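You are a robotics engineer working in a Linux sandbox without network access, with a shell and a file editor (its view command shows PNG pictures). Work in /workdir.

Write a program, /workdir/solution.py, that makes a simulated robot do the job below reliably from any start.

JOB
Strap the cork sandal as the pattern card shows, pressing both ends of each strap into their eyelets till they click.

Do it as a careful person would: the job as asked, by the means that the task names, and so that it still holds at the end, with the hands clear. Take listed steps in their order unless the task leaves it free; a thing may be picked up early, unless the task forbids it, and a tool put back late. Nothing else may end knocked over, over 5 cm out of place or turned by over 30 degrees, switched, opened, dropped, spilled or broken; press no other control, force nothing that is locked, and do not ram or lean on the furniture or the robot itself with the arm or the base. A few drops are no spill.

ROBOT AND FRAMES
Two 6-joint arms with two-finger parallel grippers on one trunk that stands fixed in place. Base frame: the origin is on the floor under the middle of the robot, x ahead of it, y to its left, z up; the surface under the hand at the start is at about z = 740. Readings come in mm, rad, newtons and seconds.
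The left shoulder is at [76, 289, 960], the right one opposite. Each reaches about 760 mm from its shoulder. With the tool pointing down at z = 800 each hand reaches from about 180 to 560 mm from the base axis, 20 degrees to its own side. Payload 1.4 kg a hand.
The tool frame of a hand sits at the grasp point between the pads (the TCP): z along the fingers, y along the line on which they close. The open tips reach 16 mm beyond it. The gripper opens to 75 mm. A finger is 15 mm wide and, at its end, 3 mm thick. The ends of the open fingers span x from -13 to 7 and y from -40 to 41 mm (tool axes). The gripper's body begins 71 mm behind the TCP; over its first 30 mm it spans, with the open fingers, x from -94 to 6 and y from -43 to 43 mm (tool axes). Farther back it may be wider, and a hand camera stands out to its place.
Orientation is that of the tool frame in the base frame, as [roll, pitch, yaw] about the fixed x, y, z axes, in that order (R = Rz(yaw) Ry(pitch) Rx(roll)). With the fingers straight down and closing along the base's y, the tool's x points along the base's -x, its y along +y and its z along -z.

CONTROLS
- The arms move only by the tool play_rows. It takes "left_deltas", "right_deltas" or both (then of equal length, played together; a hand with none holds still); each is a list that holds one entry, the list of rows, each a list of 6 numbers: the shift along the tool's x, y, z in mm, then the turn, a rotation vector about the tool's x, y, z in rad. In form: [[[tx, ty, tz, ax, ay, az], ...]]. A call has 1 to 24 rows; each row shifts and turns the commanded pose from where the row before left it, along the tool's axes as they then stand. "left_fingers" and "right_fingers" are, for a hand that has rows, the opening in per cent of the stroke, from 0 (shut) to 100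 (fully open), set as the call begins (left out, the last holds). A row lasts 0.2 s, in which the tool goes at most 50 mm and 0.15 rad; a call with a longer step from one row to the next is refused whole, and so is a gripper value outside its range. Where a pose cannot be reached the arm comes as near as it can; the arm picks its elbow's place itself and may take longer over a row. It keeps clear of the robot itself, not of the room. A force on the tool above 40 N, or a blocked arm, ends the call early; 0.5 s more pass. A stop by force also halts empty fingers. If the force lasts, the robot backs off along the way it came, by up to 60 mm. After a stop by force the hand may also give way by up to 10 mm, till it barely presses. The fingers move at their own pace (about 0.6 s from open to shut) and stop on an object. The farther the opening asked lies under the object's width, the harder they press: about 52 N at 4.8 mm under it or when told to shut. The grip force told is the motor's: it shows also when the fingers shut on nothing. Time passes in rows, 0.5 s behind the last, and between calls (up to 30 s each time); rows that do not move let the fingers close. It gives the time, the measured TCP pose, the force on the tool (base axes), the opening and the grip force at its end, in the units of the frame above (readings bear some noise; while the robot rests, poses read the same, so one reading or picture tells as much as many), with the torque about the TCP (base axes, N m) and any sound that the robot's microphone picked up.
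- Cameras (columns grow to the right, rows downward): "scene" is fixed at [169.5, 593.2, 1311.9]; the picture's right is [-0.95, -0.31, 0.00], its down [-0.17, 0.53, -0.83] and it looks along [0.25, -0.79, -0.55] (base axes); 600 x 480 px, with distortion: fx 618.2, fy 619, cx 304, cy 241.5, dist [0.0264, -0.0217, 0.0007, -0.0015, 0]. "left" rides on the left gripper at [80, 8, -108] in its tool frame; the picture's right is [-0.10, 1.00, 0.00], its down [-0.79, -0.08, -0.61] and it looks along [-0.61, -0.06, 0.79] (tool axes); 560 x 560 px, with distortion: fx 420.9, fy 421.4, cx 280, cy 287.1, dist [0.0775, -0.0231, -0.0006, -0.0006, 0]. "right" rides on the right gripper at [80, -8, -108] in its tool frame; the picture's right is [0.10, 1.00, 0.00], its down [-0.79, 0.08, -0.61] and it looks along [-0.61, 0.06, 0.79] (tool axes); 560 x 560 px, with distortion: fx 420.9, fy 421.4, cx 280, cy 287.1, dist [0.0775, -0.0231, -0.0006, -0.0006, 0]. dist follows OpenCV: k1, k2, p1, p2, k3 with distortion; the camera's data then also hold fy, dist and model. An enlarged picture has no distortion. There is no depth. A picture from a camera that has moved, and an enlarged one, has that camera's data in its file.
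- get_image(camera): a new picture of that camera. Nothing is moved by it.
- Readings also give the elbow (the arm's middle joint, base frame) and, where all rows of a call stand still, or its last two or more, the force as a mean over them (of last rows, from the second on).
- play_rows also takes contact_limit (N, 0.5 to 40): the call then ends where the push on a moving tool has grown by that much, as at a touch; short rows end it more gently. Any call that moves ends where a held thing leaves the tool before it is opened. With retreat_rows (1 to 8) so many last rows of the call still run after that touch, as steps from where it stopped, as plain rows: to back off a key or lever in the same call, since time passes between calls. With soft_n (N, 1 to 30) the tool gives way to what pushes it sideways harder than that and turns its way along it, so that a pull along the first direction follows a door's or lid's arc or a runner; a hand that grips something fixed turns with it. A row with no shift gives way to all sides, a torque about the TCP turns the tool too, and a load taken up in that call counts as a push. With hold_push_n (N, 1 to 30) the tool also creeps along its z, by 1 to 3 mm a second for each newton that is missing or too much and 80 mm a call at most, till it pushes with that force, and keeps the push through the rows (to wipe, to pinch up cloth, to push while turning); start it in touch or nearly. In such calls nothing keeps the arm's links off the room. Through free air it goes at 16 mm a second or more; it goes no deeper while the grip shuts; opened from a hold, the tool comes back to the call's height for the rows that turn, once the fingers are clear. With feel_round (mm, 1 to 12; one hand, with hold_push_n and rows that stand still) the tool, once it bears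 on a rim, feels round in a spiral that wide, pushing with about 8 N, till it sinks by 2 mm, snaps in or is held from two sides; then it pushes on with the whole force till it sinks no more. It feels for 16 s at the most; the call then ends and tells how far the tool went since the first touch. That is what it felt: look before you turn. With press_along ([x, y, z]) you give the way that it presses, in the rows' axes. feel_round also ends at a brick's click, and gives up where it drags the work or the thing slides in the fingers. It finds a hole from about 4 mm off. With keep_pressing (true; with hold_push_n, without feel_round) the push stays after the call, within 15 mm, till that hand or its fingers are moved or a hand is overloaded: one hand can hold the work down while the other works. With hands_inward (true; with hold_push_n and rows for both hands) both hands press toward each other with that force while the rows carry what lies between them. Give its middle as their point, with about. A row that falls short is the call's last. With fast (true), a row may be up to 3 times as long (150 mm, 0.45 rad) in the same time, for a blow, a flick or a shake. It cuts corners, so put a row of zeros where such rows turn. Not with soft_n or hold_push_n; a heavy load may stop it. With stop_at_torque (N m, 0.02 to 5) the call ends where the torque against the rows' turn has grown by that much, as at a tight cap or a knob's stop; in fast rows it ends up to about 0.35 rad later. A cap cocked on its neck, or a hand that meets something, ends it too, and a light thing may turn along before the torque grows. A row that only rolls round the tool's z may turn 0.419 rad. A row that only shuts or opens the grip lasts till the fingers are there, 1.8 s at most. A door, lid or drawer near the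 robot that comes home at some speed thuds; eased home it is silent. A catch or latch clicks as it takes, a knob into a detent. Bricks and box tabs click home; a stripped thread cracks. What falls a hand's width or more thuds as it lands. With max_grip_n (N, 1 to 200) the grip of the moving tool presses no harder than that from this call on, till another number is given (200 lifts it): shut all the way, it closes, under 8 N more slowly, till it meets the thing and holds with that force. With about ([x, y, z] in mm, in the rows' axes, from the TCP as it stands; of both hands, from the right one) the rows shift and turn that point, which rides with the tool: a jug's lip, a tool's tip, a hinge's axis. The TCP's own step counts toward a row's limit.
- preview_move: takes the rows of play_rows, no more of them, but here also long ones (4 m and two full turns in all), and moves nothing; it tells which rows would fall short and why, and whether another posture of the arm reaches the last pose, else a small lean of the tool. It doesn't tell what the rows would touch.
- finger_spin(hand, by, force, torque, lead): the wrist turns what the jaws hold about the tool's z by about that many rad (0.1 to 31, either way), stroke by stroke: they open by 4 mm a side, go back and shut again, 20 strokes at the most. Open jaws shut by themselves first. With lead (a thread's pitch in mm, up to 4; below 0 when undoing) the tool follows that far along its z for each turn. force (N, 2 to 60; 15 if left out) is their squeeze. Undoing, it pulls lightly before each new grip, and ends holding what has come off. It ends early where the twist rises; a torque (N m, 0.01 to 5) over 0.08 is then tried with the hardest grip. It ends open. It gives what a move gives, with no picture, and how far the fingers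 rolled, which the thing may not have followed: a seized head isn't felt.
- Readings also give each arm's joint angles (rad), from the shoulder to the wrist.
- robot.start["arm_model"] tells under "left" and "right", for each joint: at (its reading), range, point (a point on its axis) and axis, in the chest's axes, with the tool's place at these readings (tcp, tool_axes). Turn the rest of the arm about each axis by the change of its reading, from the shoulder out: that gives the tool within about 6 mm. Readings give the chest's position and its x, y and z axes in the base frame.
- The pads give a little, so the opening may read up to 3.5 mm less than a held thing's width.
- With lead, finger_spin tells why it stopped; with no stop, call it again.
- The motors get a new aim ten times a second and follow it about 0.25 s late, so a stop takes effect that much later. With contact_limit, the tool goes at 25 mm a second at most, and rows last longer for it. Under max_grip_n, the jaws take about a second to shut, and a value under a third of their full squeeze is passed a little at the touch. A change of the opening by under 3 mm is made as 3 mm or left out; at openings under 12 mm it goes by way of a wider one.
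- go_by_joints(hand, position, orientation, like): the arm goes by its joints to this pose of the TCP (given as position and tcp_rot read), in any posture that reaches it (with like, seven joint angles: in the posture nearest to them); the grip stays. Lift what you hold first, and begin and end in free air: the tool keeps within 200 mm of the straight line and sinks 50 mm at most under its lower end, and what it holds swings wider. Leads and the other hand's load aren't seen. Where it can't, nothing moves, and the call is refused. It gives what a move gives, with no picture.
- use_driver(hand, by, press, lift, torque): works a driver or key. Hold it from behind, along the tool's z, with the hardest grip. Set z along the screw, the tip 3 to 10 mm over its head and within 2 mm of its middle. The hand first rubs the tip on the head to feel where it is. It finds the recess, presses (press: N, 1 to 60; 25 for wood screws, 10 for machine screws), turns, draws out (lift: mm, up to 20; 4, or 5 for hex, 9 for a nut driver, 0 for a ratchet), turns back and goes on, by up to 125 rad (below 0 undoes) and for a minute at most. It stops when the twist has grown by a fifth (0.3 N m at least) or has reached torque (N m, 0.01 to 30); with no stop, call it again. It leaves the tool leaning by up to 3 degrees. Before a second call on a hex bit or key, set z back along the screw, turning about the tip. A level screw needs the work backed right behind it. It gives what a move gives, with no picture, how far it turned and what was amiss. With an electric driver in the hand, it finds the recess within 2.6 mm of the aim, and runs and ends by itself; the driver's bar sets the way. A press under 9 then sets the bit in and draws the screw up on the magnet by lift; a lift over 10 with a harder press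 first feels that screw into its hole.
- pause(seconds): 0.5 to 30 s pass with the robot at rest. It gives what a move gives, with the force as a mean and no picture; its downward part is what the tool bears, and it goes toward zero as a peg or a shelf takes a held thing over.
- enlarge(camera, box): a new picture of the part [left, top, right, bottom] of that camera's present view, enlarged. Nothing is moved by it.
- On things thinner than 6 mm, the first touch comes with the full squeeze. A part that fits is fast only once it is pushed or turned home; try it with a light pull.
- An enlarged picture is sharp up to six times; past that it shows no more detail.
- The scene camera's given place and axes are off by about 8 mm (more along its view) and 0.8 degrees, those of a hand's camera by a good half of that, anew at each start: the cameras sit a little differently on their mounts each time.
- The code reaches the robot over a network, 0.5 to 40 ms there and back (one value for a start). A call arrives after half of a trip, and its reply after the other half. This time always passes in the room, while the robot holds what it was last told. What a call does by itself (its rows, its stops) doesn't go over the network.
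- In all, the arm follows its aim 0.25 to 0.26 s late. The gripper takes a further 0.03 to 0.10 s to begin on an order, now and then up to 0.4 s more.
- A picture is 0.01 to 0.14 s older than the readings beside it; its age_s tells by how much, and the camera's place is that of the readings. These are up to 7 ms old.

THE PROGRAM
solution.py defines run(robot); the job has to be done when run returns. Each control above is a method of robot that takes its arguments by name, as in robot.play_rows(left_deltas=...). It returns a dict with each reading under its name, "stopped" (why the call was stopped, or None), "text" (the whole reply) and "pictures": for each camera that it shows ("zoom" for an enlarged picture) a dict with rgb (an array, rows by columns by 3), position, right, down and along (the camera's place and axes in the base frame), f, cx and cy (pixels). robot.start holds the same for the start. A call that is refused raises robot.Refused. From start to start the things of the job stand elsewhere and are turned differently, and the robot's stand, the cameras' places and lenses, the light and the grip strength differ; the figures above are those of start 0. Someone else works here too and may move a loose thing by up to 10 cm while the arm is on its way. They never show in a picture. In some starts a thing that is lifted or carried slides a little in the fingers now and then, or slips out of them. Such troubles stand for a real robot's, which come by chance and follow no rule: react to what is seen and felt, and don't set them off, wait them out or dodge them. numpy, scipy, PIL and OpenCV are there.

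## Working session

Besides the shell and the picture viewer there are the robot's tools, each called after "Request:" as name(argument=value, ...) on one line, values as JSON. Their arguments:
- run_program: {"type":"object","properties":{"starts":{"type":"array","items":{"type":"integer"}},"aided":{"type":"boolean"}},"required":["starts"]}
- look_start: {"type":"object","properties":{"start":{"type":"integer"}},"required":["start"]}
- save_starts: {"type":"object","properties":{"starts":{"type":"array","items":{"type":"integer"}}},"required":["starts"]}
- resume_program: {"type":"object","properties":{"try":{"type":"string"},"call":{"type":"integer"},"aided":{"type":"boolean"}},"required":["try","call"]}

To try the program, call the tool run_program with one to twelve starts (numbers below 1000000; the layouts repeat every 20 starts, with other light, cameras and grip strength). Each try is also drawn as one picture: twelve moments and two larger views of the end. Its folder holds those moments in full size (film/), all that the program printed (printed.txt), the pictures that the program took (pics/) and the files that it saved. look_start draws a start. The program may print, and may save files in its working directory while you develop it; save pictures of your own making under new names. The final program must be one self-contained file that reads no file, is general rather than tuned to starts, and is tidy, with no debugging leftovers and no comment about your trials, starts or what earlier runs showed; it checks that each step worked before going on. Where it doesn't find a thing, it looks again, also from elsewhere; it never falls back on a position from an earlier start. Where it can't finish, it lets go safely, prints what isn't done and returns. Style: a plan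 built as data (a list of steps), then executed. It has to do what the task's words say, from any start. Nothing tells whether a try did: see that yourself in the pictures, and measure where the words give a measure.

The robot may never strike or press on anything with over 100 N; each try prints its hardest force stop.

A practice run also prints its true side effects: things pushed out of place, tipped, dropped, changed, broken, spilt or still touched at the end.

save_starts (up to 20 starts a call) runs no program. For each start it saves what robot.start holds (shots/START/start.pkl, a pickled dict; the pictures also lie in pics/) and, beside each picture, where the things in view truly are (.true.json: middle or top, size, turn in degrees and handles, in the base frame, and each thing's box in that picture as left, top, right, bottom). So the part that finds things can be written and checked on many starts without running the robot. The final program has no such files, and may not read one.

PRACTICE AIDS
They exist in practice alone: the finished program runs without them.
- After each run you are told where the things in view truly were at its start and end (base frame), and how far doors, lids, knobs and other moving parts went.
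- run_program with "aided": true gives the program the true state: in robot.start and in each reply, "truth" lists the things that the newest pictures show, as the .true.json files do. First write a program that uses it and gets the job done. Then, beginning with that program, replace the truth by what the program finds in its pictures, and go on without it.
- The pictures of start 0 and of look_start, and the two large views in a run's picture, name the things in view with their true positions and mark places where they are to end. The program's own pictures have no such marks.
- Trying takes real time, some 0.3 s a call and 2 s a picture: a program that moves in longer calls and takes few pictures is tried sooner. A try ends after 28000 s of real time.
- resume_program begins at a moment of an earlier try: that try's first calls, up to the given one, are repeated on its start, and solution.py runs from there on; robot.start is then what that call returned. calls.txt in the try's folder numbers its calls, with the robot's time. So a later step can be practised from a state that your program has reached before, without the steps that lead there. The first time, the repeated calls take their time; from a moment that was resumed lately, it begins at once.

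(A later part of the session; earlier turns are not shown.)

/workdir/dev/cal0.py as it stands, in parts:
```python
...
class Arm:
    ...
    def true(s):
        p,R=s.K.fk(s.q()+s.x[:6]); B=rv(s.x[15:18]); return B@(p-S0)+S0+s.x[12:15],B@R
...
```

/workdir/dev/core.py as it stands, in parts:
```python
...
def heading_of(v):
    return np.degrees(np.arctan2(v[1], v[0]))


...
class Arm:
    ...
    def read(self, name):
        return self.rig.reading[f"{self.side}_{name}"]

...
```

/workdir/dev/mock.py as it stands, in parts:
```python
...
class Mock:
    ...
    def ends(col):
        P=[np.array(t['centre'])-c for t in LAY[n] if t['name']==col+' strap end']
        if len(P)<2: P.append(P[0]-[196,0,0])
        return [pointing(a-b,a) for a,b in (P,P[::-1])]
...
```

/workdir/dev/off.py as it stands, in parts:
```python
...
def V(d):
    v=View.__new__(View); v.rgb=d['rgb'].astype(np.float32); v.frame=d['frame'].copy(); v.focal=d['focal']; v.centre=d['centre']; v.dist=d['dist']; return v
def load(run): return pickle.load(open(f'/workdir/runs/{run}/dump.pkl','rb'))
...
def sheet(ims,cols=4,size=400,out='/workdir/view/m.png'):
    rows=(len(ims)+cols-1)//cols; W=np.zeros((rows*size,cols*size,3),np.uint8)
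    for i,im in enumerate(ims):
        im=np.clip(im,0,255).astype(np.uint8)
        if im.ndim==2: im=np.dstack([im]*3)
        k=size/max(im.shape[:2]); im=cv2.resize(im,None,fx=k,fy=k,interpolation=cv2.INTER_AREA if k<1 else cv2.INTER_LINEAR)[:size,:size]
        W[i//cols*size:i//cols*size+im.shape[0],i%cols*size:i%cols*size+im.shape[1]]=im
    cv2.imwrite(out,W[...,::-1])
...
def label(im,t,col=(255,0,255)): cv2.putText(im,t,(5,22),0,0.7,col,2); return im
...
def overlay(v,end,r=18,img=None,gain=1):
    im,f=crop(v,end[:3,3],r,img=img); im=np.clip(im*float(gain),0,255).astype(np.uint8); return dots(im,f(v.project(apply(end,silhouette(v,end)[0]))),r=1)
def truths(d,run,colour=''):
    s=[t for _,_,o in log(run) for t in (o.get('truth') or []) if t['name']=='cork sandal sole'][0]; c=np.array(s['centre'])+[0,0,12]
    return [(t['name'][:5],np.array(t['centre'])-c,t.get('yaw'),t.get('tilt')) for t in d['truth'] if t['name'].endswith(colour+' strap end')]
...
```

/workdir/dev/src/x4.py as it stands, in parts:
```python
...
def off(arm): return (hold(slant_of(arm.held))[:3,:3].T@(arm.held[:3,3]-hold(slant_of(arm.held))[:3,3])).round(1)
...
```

```bash
cd /workdir && ls runs/033_start50 runs/033_start50/film | head -60 && cat runs/033_start50/trace.txt | tail -40 && cat dev/off.py && cat dev/t46.py
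```

```text
runs/033_start50:
calls.txt
dump.pkl
film
film.png
log.pkl
pics
printed.txt
solution.py
trace.txt

runs/033_start50/film:
00_0s.png
01_37s.png
02_78s.png
03_103s.png
04_145s.png
05_203s.png
06_284s.png
07_391s.png
08_539s.png
09_630s.png
10_738s.png
11_826s.png
  305 2L pred [ 8.4 17.  11.4] tip [10.4 19.5 15.5] [ 0. -0.] [ 0. 29.] [3 1] ([10.5, 20.9, 15.0], 1)
  309 2L pred [0.3 0.8 2.6] tip [2.  2.8 2.3] [1. 0.] [ 0. 30.] [1 1] ([2.5, 2.9, 2.0], 0)
  314 2L pred [0.6 0.8 2.9] tip [-0.   0.2  2.5] [-0. -0.] [ 0. 27.] [2 1] ([-0.5, 0.9, 2.0], 0)
  335 press 2L 15 False 20 [-0.2 -0.6 -1.3] [-0.9 -0.9 -8. ]
  352 press 2L 15 True 11 [ 0. -0. -8.] [ -0.9  -0.9 -10.5]
356 press the white strap's first end in [('right', 10.2, -40, [0.2, 0.0, -1.9])] t 360.8 56
  364 1R pred [ 1.3  1.1 11.1] tip [ 2.7 -0.9 10.6] [0. 0.] [38. 37.] [1 1] ([2.2, -0.2, 11.0], 0)
  368 1R pred [ 0.1 -0.7  2.7] tip [ 0.2 -0.6  2.7] [0. 0.] [33. 33.] [1 1] ([-0.8, -0.2, 3.0], 0)
  385 press 1R 15 True 16 [-0.   0.4 -3.2] [  0.2  -0.9 -10. ]
  404 press 1R 20 True 14 [ -0.   -0.1 -10. ] [  0.1   0.  -11.1]
412 press the white strap's other end in [] t 429.4 57
428 pick up the green strap [('right', 10.6, 45, [1.7, 0.0, -1.9])] t 450.4 59
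452 take the green strap's other end [('left', 10.6, -44, [-0.2, 0.0, -0.8]), ('right', 10.6, 45, [1.7, 0.0, -1.9])] t 481.6 70
  458 3R pred [  7.  -19.2  10. ] tip [  8.  -20.8  10.8] [-0.  0.] [ 0. 36.] [4 1] ([6.8, -20.3, 11.0], 0)
  463 3R pred [-0.2 -0.8  2. ] tip [ 0.  -1.6  2. ] [ 0. -0.] [ 0. 30.] [3 2] ([-0.2, -0.3, 2.0], 0)
  467 3R pred [-0.  -1.   2.4] tip [ 0.3 -1.5  2.1] [-0. -0.] [ 0. 31.] [3 2] ([-0.2, -0.3, 2.0], 0)
  481 press 3R 15 True 13 [-0.   0.7 -1.2] [ 0.7 -0.3 -9.1]
  500 press 3R 20 True 14 [ 0.   0.1 -9.1] [  0.3  -0.9 -10. ]
504 press the green strap's first end in [('left', 10.6, -44, [-0.2, 0.0, -0.8])] t 544.0 73
  514 3L pred [-0.1  0.4 11.5] tip [-1.9  4.1 10.7] [-0.  0.] [31. 37.] [2 1] ([-2.2, 5.0, 11.0], 0)
  521 3L pred [-0.1  1.3  2.9] tip [-0.4  1.1  2.7] [0. 1.] [33. 32.] [2 1] ([-1.2, 2.0, 3.0], 0)
  537 press 3L 15 True 15 [ 0.7  0.  -1.9] [  0.7   1.8 -10.8]
543 press the green strap's other end in [] t 589.4 75
558 pick up the black strap [('left', 10.2, 45, [0.9, 0.0, -0.3])] t 607.2 76
FAILED the strap's end is no longer where it was seen
578 take the black strap's other end [('left', 10.2, 45, [0.9, 0.0, -0.3])] t 635.7 88
FAILED the fingers missed the barrel
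608 take the black strap's other end [('left', 10.2, 45, [0.9, 0.0, -0.3])] t 675.4 99
FAILED the strap's end is no longer where it was seen
633 pick up the black strap [] t 709.7 101
FAILED the strap's end is no longer where it was seen
653 pick up the black strap [] t 732.8 102
FAILED the strap's end is no longer where it was seen
669 pick up the black strap [] t 752.8 104
FAILED the strap's end is no longer where it was seen
685 pick up the black strap [] t 772.9 105
FAILED the strap's end is no longer where it was seen
704 pick up the black strap [] t 795.4 107
FAILED the strap's end is no longer where it was seen
720 pick up the black strap [] t 816.1 108
import pickle,sys,glob,json,time
exec(open('/workdir/dev/core.py').read())
np.set_printoptions(precision=2,suppress=True,linewidth=200)
def V(d):
    v=View.__new__(View); v.rgb=d['rgb'].astype(np.float32); v.frame=d['frame'].copy(); v.focal=d['focal']; v.centre=d['centre']; v.dist=d['dist']; return v
def load(run): return pickle.load(open(f'/workdir/runs/{run}/dump.pkl','rb'))
def log(run): return pickle.load(open(f'/workdir/runs/{run}/log.pkl','rb'))
def sheet(ims,cols=4,size=400,out='/workdir/view/m.png'):
    rows=(len(ims)+cols-1)//cols; W=np.zeros((rows*size,cols*size,3),np.uint8)
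    for i,im in enumerate(ims):
        im=np.clip(im,0,255).astype(np.uint8)
        if im.ndim==2: im=np.dstack([im]*3)
        k=size/max(im.shape[:2]); im=cv2.resize(im,None,fx=k,fy=k,interpolation=cv2.INTER_AREA if k<1 else cv2.INTER_LINEAR)[:size,:size]
        W[i//cols*size:i//cols*size+im.shape[0],i%cols*size:i%cols*size+im.shape[1]]=im
    cv2.imwrite(out,W[...,::-1])
def dots(im,px,col=(0,255,255),r=1):
    for p in np.reshape(px,(-1,2)):
        if np.isfinite(p).all(): cv2.circle(im,tuple(int(x) for x in np.rint(np.clip(p,-5000,5000)*16)),int(r*16),col,-1,cv2.LINE_AA,4)
    return im
def label(im,t,col=(255,0,255)): cv2.putText(im,t,(5,22),0,0.7,col,2); return im
def crop(v,p,r,size=400,img=None):
    c=v.project(p); s=v.scale(p); k=size/(2*r*s); M=np.array([[k,0,size/2-k*c[0]],[0,k,size/2-k*c[1]]])
    im=cv2.warpAffine(v.rgb if img is None else img,M,(size,size),flags=cv2.INTER_CUBIC); im=np.clip(im,0,255).astype(np.uint8)
    if im.ndim==2: im=np.dstack([im]*3)
    return im,(lambda px:(px-c)*k+size/2)
def overlay(v,end,r=18,img=None,gain=1):
    im,f=crop(v,end[:3,3],r,img=img); im=np.clip(im*float(gain),0,255).astype(np.uint8); return dots(im,f(v.project(apply(end,silhouette(v,end)[0]))),r=1)
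def truths(d,run,colour=''):
    s=[t for _,_,o in log(run) for t in (o.get('truth') or []) if t['name']=='cork sandal sole'][0]; c=np.array(s['centre'])+[0,0,12]
    return [(t['name'][:5],np.array(t['centre'])-c,t.get('yaw'),t.get('tilt')) for t in d['truth'] if t['name'].endswith(colour+' strap end')]
def scatter(x,y,cols,title='',size=500):
    im=np.full((size,size,3),255,np.uint8); x=np.array(x,float); y=np.array(y,float); lo=np.array([x.min(),y.min()]); hi=np.array([x.max(),y.max()])
    P=lambda a,b:(int(40+(a-lo[0])/(hi[0]-lo[0]+1e-9)*(size-55)),int(size-30-(b-lo[1])/(hi[1]-lo[1]+1e-9)*(size-55)))
    for t in np.linspace(0,1,6):
        a,b=lo+t*(hi-lo); cv2.line(im,P(a,lo[1]),P(a,hi[1]),(220,220,220)); cv2.line(im,P(lo[0],b),P(hi[0],b),(220,220,220))
        cv2.putText(im,'%.3g'%a,(P(a,0)[0]-15,size-10),0,0.4,(0,0,0)); cv2.putText(im,'%.3g'%b,(0,P(0,b)[1]),0,0.4,(0,0,0))
    for a,b,c in zip(x,y,cols): cv2.circle(im,P(a,b),2,tuple(int(v) for v in c),-1)
    cv2.putText(im,title,(50,15),0,0.5,(0,0,0)); return im
exec(open('/workdir/dev/off.py').read())
ims=[]
for a in sys.argv[1:]:
    run,lo,hi=a.split(':')
    for d in load(run):
        if d['name']=='refit' and int(lo)<=d['n']<=int(hi):
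            e=d['out'][0]; T=min(truths(d,run),key=lambda t:np.linalg.norm(t[1]-e[:3,3])) if truths(d,run) else None
            print(run,d['n'],len(d['args'][0]),e[:3,3].round(1),'axis h%.0f dip%.0f'%(heading_of(e[:3,2]),np.degrees(np.arcsin(-e[2,2]))),'len %.0f'%d['out'][1],'truth',T and (T[0],T[1].round(0),T[3]))
            if len(d['args'][0])==1: ims.append(label(overlay(V(d['args'][0][0]),e,28),str(d['n'])))
sheet(ims,5,320)
```

```bash
cd /workdir && python3 - <<'E'
exec(open('/workdir/dev/off.py').read())
run='033_start50'
ims=[]
for d in load(run):
    if d['name']=='find_ends' and 558<d['n']<610:
        print(d['n'],[np.round(p) for p in d['args'][1]],[(e[:3,3].round(),heading_of(e[:3,2]).round(),np.degrees(np.arcsin(-e[2,2])).round()) for e in d['out']], [(t[1].round(),t[3]) for t in truths(d,run,'black')])
        for v in d['args'][0]:
            ims.append(label(v['rgb'].copy(),str(d['n'])))
            for e in d['out']: ims.append(overlay(V(v),e,30))
sheet(ims[:16],4,400)
E
```

```text
573 [array([-83., -24.,  76.]), array([-116.,  -80.,  116.]), array([-78., -68.,  85.]), array([-57., -68.,  91.])] [(array([-77., -18.,  68.]), np.float64(-124.0), np.float64(58.0))] [(array([-81., -19.,  70.]), 8), (array([-31.,  54., 181.]), 1)]
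597 [array([-75.,  26.,  44.]), array([-56., -62.,  71.]), array([-103.,  -85.,  118.]), array([-30., -61.,  76.])] [(array([-71.,  32.,  38.]), np.float64(-158.0), np.float64(89.0))] [(array([-75.,  27.,  42.]), 3), (array([-33.,  52., 178.]), 1)]
```

View /workdir/view/m.png

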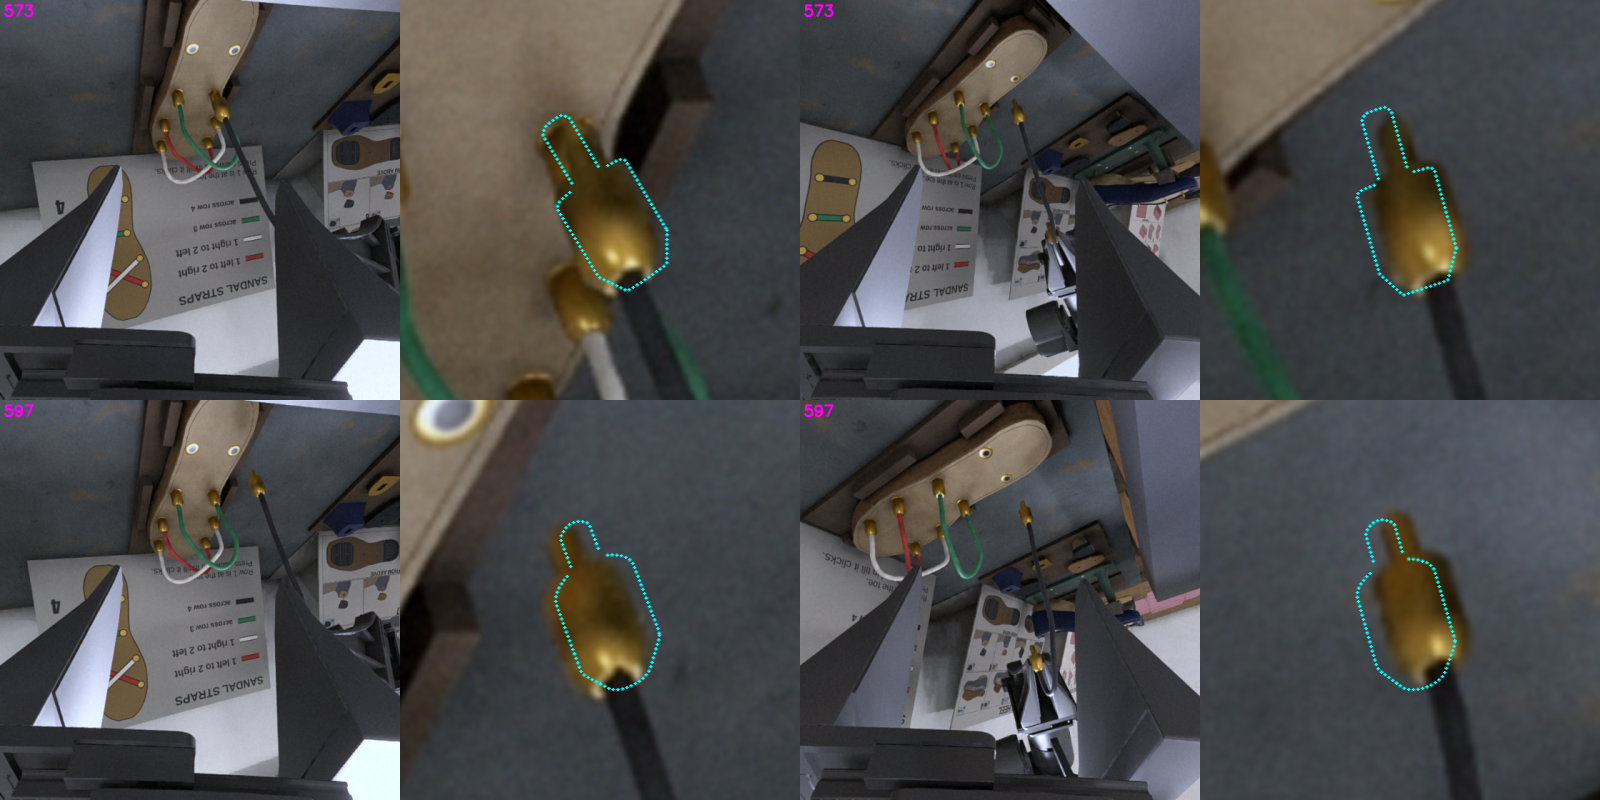

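```bash
cd /workdir && python3 - <<'E'
exec(open('/workdir/dev/off.py').read())
import glob
for s in range(20):
    T=json.load(open(sorted(glob.glob(f'shots/{s}/pics/*scene*.true.json'))[0]))
    T=T if isinstance(T,list) else T.get('things',T)
    if s==0: 
        for t in T: print(t)
    sole=[t for t in T if t['name']=='cork sandal sole'][0]; c=np.array(sole['centre'])
    print(s,c[:2].round(),sole.get('yaw'),[(t['name'][:12],(np.array(t.get('centre',t.get('top')))-c)[:2].round().astype(int).tolist()) for t in T if 'strap end' in t['name']])
E
```

```text
{'name': 'red strap', 'centre': [291.0, -170.0, 744.0], 'corners': [[228.0, -189.0, 746.0], [228.0, -189.0, 746.0], [354.0, -151.0, 746.0], [354.0, -151.0, 746.0]], 'top_z': 746.0, 'box': [340, 277, 426, 283]}
{'name': 'red strap end', 'centre': [215.0, -192.0, 746.0], 'size': [12.0, 12.0, 26.0], 'yaw': -73.0, 'tilt': 90, 'foot_top_z': [739.0, 753.0], 'box': [426, 276, 443, 284]}
{'name': 'red strap end', 'centre': [366.0, -147.0, 746.0], 'size': [12.0, 12.0, 26.0], 'yaw': -73.0, 'tilt': 90, 'foot_top_z': [739.0, 753.0], 'box': [325, 275, 340, 281]}
{'name': 'white strap', 'centre': [290.0, 94.0, 744.0], 'corners': [[216.0, 105.0, 746.0], [365.0, 84.0, 746.0], [365.0, 84.0, 746.0], [216.0, 105.0, 746.0]], 'top_z': 746.0, 'box': [281, 383, 397, 429]}
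{'name': 'white strap end', 'centre': [203.0, 106.0, 746.0], 'size': [12.0, 12.0, 26.0], 'yaw': -98.0, 'tilt': 90, 'foot_top_z': [739.0, 753.0], 'box': [396, 423, 419, 437]}
{'name': 'white strap end', 'centre': [378.0, 82.0, 746.0], 'size': [12.0, 12.0, 26.0], 'yaw': -98.0, 'tilt': 90, 'foot_top_z': [739.0, 753.0], 'box': [264, 377, 284, 389]}
{'name': 'green strap', 'centre': [424.0, -238.0, 744.0], 'corners': [[339.0, -235.0, 746.0], [509.0, -240.0, 746.0], [509.0, -240.0, 746.0], [339.0, -235.0, 746.0]], 'top_z': 746.0, 'box': [303, 239, 362, 253]}
{'name': 'green strap end', 'centre': [326.0, -235.0, 746.0], 'size': [12.0, 12.0, 26.0], 'yaw': -92.0, 'tilt': 90, 'foot_top_z': [739.0, 753.0], 'box': [362, 248, 378, 257]}
{'name': 'green strap end', 'centre': [522.0, -240.0, 746.0], 'size': [12.0, 12.0, 26.0], 'yaw': -92.0, 'tilt': 90, 'foot_top_z': [739.0, 753.0]}
{'name': 'black strap', 'centre': [317.0, 39.0, 743.0], 'corners': [[224.0, 10.0, 746.0], [224.0, 10.0, 746.0], [410.0, 68.0, 746.0], [410.0, 68.0, 746.0]], 'top_z': 746.0, 'box': [253, 366, 406, 373]}
{'name': 'black strap end', 'centre': [211.0, 6.0, 746.0], 'size': [12.0, 12.0, 26.0], 'yaw': -73.0, 'tilt': 90, 'foot_top_z': [739.0, 753.0], 'box': [405, 365, 426, 374]}
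{'name': 'black strap end', 'centre': [422.0, 72.0, 746.0], 'size': [12.0, 12.0, 26.0], 'yaw': -73.0, 'tilt': 90, 'foot_top_z': [739.0, 753.0], 'box': [233, 363, 253, 373]}
{'name': 'heel plate', 'centre': [324.0, 214.0, 759.0], 'size': [35.0, 36.0, 3.0], 'yaw': 180.0, 'tilt': 0, 'foot_top_z': [758.0, 761.0], 'box': [258, 458, 297, 485]}
{'name': 'heel tip', 'centre': [246.0, 214.0, 762.0], 'size': [35.0, 35.0, 20.0], 'yaw': 180.0, 'tilt': 0, 'foot_top_z': [752.0, 772.0], 'box': [331, 471, 369, 485]}
{'name': 'block heel', 'centre': [399.0, 214.0, 764.0], 'size': [56.0, 56.0, 32.0], 'yaw': 180.0, 'tilt': 0, 'foot_top_z': [748.0, 780.0], 'box': [185, 429, 246, 485]}
{'name': 'cork sandal sole', 'centre': [335.0, -69.0, 760.0], 'size': [246.0, 90.0, 24.0], 'yaw': 0.0, 'tilt': 0, 'foot_top_z': [748.0, 772.0], 'box': [253, 274, 427, 341]}
0 [335. -69.] 0.0 [('red strap en', [-120, -123]), ('red strap en', [31, -78]), ('white strap ', [-132, 175]), ('white strap ', [43, 151]), ('green strap ', [-9, -166]), ('green strap ', [187, -171]), ('black strap ', [-124, 75]), ('black strap ', [87, 141])]
1 [385.  31.] 0.0 [('red strap en', [-79, -68]), ('red strap en', [79, -75]), ('white strap ', [-86, 142]), ('white strap ', [90, 137]), ('green strap ', [-134, -141]), ('green strap ', [61, -123]), ('black strap ', [-129, 82]), ('black strap ', [92, 79])]Traceback (most recent call last):
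  File "<stdin>", line 8, in <module>
IndexError: list index out of range
```

View /workdir/runs/033_start50/film.png

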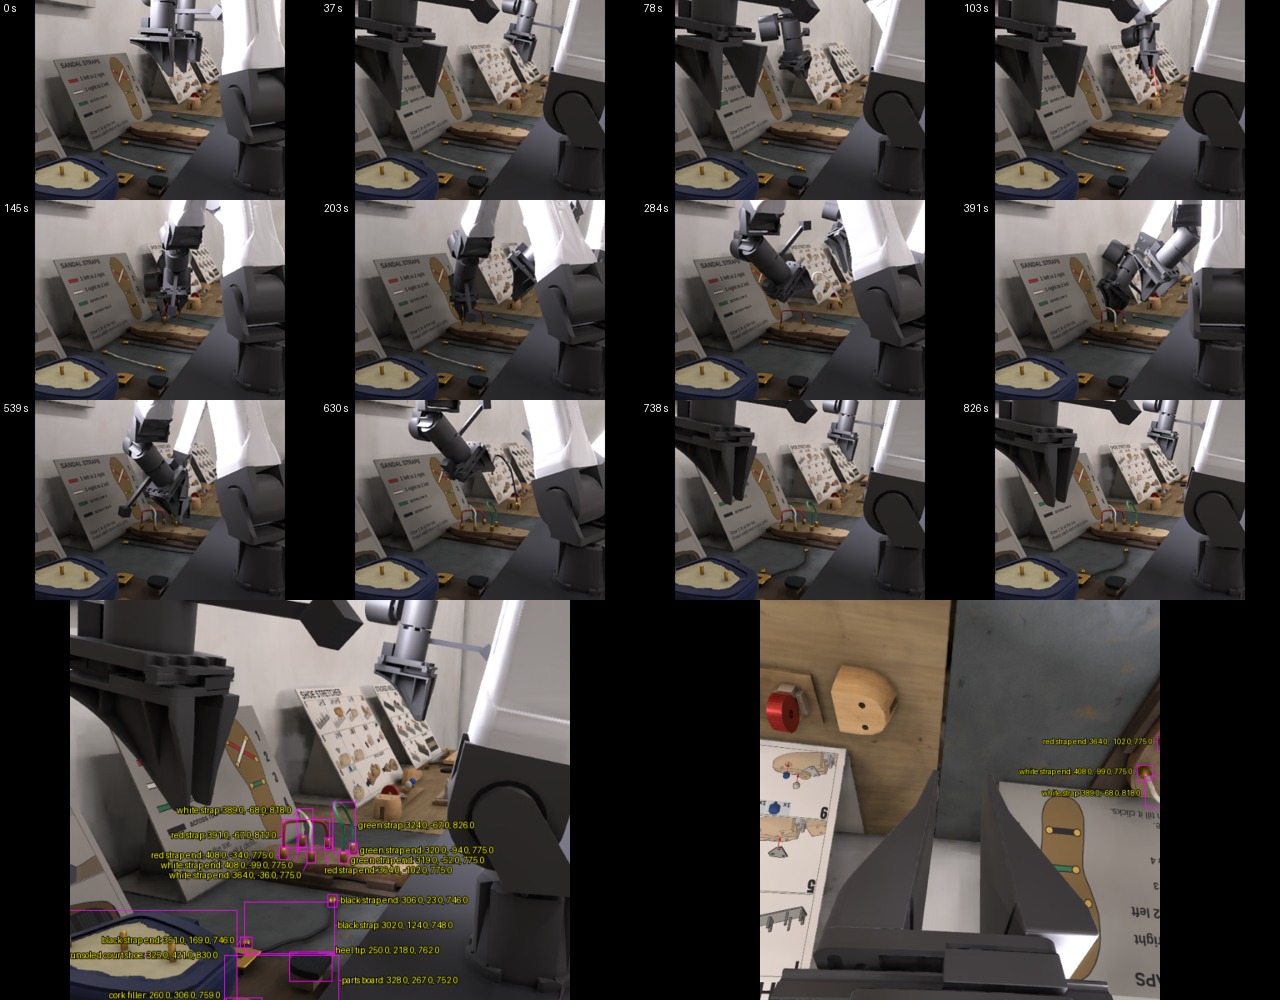

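```bash
cd /workdir && python3 - <<'E'
exec(open('/workdir/dev/off.py').read())
import glob,collections
N=collections.defaultdict(list); ends=[]
for s in range(20):
    T=[t for f in sorted(glob.glob(f'shots/{s}/pics/*.true.json')) for t in json.load(open(f))]
    sole=[t for t in T if t['name']=='cork sandal sole']
    if not sole: print(s,'no sole'); continue
    c=np.array(sole[0]['centre'])+[0,0,12]
    for t in T:
        if 'strap end' in t['name']: ends.append((t['name'][:3],*(np.array(t['centre'])-c)[:2],t['yaw']))
        elif 'strap' not in t['name']: N[t['name']].append((tuple((np.array(t.get('centre',t.get('top')))-c).round()),tuple(t.get('size',())),t.get('yaw')))
for k,v in N.items():
    P=np.array([x[0] for x in v]); print(k,len(v),P.min(0),P.max(0),v[0][1:],)
for col in ('red','whi','gre','bla'):
    P=np.array([e[1:3] for e in ends if e[0]==col]); print(col,P.min(0),P.max(0))
E
```

```text
Traceback (most recent call last):
  File "<stdin>", line 6, in <module>
TypeError: string indices must be integers, not 'str'
```

```bash
cd /workdir && ls shots/0/pics shots/2/pics; for f in shots/0/pics/*.true.json; do echo $f; head -c 200 $f; echo; done; python3 - <<'E'
exec(open('/workdir/dev/off.py').read())
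import glob,collections
N=collections.defaultdict(list); ends=[]
def things(f):
    T=json.load(open(f)); return T if isinstance(T,list) else T.get('things',[])
for s in range(20):
    T=[t for f in sorted(glob.glob(f'shots/{s}/pics/*.true.json')) for t in things(f)]
    sole=[t for t in T if t['name']=='cork sandal sole']
    if not sole: print(s,'no sole'); continue
    c=np.array(sole[0]['centre'])+[0,0,12]
    for t in T:
        if 'strap end' in t['name']: ends.append((t['name'][:3],*(np.array(t['centre'])-c)[:2],t['yaw']))
        elif 'strap' not in t['name'] and 'centre' in t: N[t['name']].append((tuple((np.array(t['centre'])-c).round()),tuple(t.get('size',())),t.get('yaw')))
for k,v in N.items():
    P=np.array([x[0] for x in v]); print(k,len(v),P.min(0),P.max(0),v[0][1:],)
for col in ('red','whi','gre','bla'):
    P=np.array([e[1:3] for e in ends if e[0]==col]); print(col,P.min(0),P.max(0))
E
```

```text
shots/0/pics:
000_left.json
000_left.png
000_left.true.json
000_right.json
000_right.png
000_right.true.json
000_scene.json
000_scene.png
000_scene.true.json

shots/2/pics:
000_left.json
000_left.png
000_left.true.json
000_right.json
000_right.png
000_right.true.json
000_scene.json
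000_scene.png
000_scene.true.json
shots/0/pics/000_left.true.json
{"time_s": 0.0, "things": [{"name": "red strap", "centre": [291.0, -170.0, 744.0], "corners": [[228.0, -189.0, 746.0], [228.0, -189.0, 746.0], [354.0, -151.0, 746.0], [354.0, -151.0, 746.0]], "top_z":
shots/0/pics/000_right.true.json
{"time_s": 0.0, "things": [{"name": "red strap", "centre": [291.0, -170.0, 744.0], "corners": [[228.0, -189.0, 746.0], [228.0, -189.0, 746.0], [354.0, -151.0, 746.0], [354.0, -151.0, 746.0]], "top_z":
shots/0/pics/000_scene.true.json
{"time_s": 0.0, "things": [{"name": "red strap", "centre": [291.0, -170.0, 744.0], "corners": [[228.0, -189.0, 746.0], [228.0, -189.0, 746.0], [354.0, -151.0, 746.0], [354.0, -151.0, 746.0]], "top_z":
2 no sole
12 no sole
16 no sole
heel plate 51 [-11. 283. -13.] [-11. 283. -13.] ((35.0, 36.0, 3.0), 180.0)
heel tip 48 [-89. 283. -10.] [-89. 283. -10.] ((35.0, 35.0, 20.0), 180.0)
block heel 30 [ 64. 283.  -8.] [ 64. 283.  -8.] ((56.0, 56.0, 32.0), 180.0)
cork sandal sole 51 [  0.   0. -12.] [  0.   0. -12.] ((246.0, 90.0, 24.0), 0.0)
cork filler 15 [-78. 371. -13.] [-78. 371. -13.] ((69.0, 58.0, 2.0), -180.0)
heel block 3 [  35. -361.  -10.] [  35. -361.  -10.] ((55.0, 58.0, 44.0), -90.0)
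parts board 3 [-10. 331. -20.] [-10. 331. -20.] ((156.0, 240.0, 24.0), -90.0)
rubber tread 3 [ 52. 371. -12.] [ 52. 371. -12.] ((73.0, 59.0, 4.0), -180.0)
pattern card 3 [224.   6.  88.] [224.   6.  88.] ((360.0, 148.0, 241.0), -88.0)
red [-127. -137.] [110. -68.]
whi [-132.   86.] [170. 237.]
gre [-137. -237.] [ 187. -106.]
bla [-129.   72.] [162. 185.]
```

```bash
cd /workdir && cat dev/mock.py dev/t30.py dev/sub.py; cat runs/033_start46/trace.txt | grep -v '^  '; head -5 runs/033_start46/calls.txt
```

```text
exec(open('/workdir/dev/off.py').read())
LAY=pickle.load(open('/workdir/dev/lay.pkl','rb'))
class Mock:
    class Refused(Exception): pass
    def __init__(s,n):
        s.start=pickle.load(open(f'/workdir/shots/{n}/start.pkl','rb')); s.o=dict(s.start); s.n=0
    def preview_move(s,**k): return dict(text='every row is in reach')
    def play_rows(s,**k):
        o=dict(s.o); s.n+=1
        for h in ('left','right'):
            T=pose(Rotation.from_euler('xyz',o[h+'_tcp_rot']).as_matrix(),o[h+'_position'])
            for r in k.get(h+'_deltas',[[]])[0]: T=T@twist(np.array(r))
            o[h+'_position']=T[:3,3]; o[h+'_tcp_rot']=Rotation.from_matrix(T[:3,:3]).as_euler('xyz')
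            if h+'_fingers' in k: o[h+'_grip_width']=max(k[h+'_fingers']*.75,10.5)
        o['text']=''; o['stopped']=None; s.o=o; return o
def mock(n):
    rig=Rig(Mock(n)); c=np.array([t['centre'] for t in LAY[n] if t['name']=='cork sandal sole']+[[385 if n==16 else 485,-69 if n==16 else -119,760]])[0]+[0,0,12]
    rig.left,rig.right=rig.arms; rig.left.base=rig.right.base=pose(position=-c); rig.move({a:rest_pose(a) for a in rig.arms},tries=1)
    def ends(col):
        P=[np.array(t['centre'])-c for t in LAY[n] if t['name']==col+' strap end']
        if len(P)<2: P.append(P[0]-[196,0,0])
        return [pointing(a-b,a) for a,b in (P,P[::-1])]
    return rig,c,ends
exec(open('/workdir/dev/mock.py').read())
def info(arm,T,o=None): return 'h%4d m%.2f r%3d c%3d'%(tool_heading(T),arm.margin(T),room(arm,T,OPENING,o),clearance(T,OPENING,400))
for n in [int(a) for a in sys.argv[1:]]:
    rig,c,ends=mock(n); print('layout',n,c)
    for col,A,B in PATTERN:
        t0=time.time(); a=rig.left if A[1]=='L' else rig.right; b=rig.other(a)
        ways=[w for end in ends(col) for w in grasps(a,end,45)]
        cost,end,held=min(ways,key=lambda w:w[0]); T=end@inverse(held); s='%-5s pick %3d a%d y%4d spin%3d %s'%(col,cost,held[1,3],end[1,3],np.degrees(np.arcsin(T[2,1])),info(a,T))
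        a.move(shifted(T,150*UP)); a.fingers(0); a.held=hold(45)
        free=present(a,col); cost,_,held=min(hanging_grasps(b,free),key=lambda w:w[0]); T=free@inverse(held)
        s+=' | pres %s %s | take %3d spin%3d %s'%(a.tool()[:3,3].round(),info(a,a.tool()),cost,np.degrees(np.arcsin(T[2,1])),info(b,T))
        b.move(T); b.fingers(0); b.held=hold(-40)
        h=stance(a,A); lead=over(a,h,A,0); E=escort_pose(b,A,lead); rig.move({a:lead,b:E}); eye=(E@b.eye())[:3,3]
        s+='\n        first %s | escort %s wrap %d aside %d at %s'%(info(a,over(a,h,A,-10)),info(b,E),degrees_between(level(tool_heading(E)),(EYELETS[A]-(E@b.held)[:3,3])*[1,1,0]),(heading_of(EYELETS[A]-eye)-h+90)%180-90,((E@b.held)[:3,3]-EYELETS[A]).round())
        rig.filled.add(A); a.held=None; a.fingers(OPENING); a.move(backed_off(a.tool(),60)); retire(a)
        h=stance(b,B); b.move(over(b,h,B,0)); s+=' | second %s'%info(b,over(b,h,B,-10))
        d=look_from(a,EYELETS[B],slanting(h-a.sign*70,30),260); s+=' | obs aside %d dip %d dist %d sight %d'%((heading_of(d)-h+90)%180-90,90-degrees_between(d,-UP),np.linalg.norm(d),sight_room(a,EYELETS[B]-d,EYELETS[B]))
        rig.filled.add(B); b.held=None; b.fingers(OPENING); b.move(backed_off(b.tool(),60)); retire(a); retire(b)
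        print(s,'t%.0f'%(time.time()-t0))
def sub(f,a,b):
    f='/workdir/dev/src/'+f; s=open(f).read(); assert s.count(a)==1,(f,a,s.count(a)); open(f,'w').write(s.replace(a,b))
def between(f,a,b,new):
    f='/workdir/dev/src/'+f; s=open(f).read(); i=s.index(a); j=s.index(b,i+1) if b else len(s); open(f,'w').write(s[:i]+new+s[j:])
1 find the sole [] t 5.5 4
34 calibrate the left hand [] t 38.6 8
67 calibrate the right hand [] t 70.8 15
82 pick up the red strap [('right', 10.6, 45, [1.0, 0.0, -1.2])] t 90.8 17
108 take the red strap's other end [('left', 10.6, -46, [0.7, 0.0, -1.2]), ('right', 10.6, 45, [1.0, 0.0, -1.2])] t 127.8 26
163 press the red strap's first end in [('left', 10.6, -46, [0.7, 0.0, -1.2])] t 192.2 28
200 press the red strap's other end in [] t 235.1 30
215 pick up the white strap [('left', 10.6, 45, [0.6, 0.0, -0.2])] t 253.6 31
239 take the white strap's other end [('left', 10.6, 45, [0.6, 0.0, -0.2]), ('right', 10.4, -40, [-0.4, 0.0, -1.1])] t 289.9 43
299 press the white strap's first end in [('right', 10.4, -40, [-0.4, 0.0, -1.1])] t 362.1 46
340 press the white strap's other end in [] t 408.8 48
357 pick up the green strap [('right', 10.6, 45, [1.3, 0.0, -0.0])] t 430.4 51
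381 take the green strap's other end [('left', 10.6, -43, [0.4, 0.0, -0.2]), ('right', 10.6, 45, [1.3, 0.0, -0.0])] t 462.0 61
432 press the green strap's first end in [('left', 10.6, -43, [0.4, 0.0, -0.2])] t 525.9 64
477 press the green strap's other end in [] t 578.5 68
492 pick up the black strap [('left', 10.6, 45, [0.2, 0.0, 0.5])] t 596.8 69
517 take the black strap's other end [('left', 10.6, 45, [0.2, 0.0, 0.5]), ('right', 10.6, -46, [-0.6, 0.0, -0.7])] t 632.5 81
566 press the black strap's first end in [('right', 10.6, -46, [-0.6, 0.0, -0.7])] t 695.1 84
631 press the black strap's other end in [] t 773.8 88
1 5.5 s play_rows
2 6.2 s play_rows
3 6.7 s preview_move
4 9.6 s play_rows
5 9.7 s get_image
```

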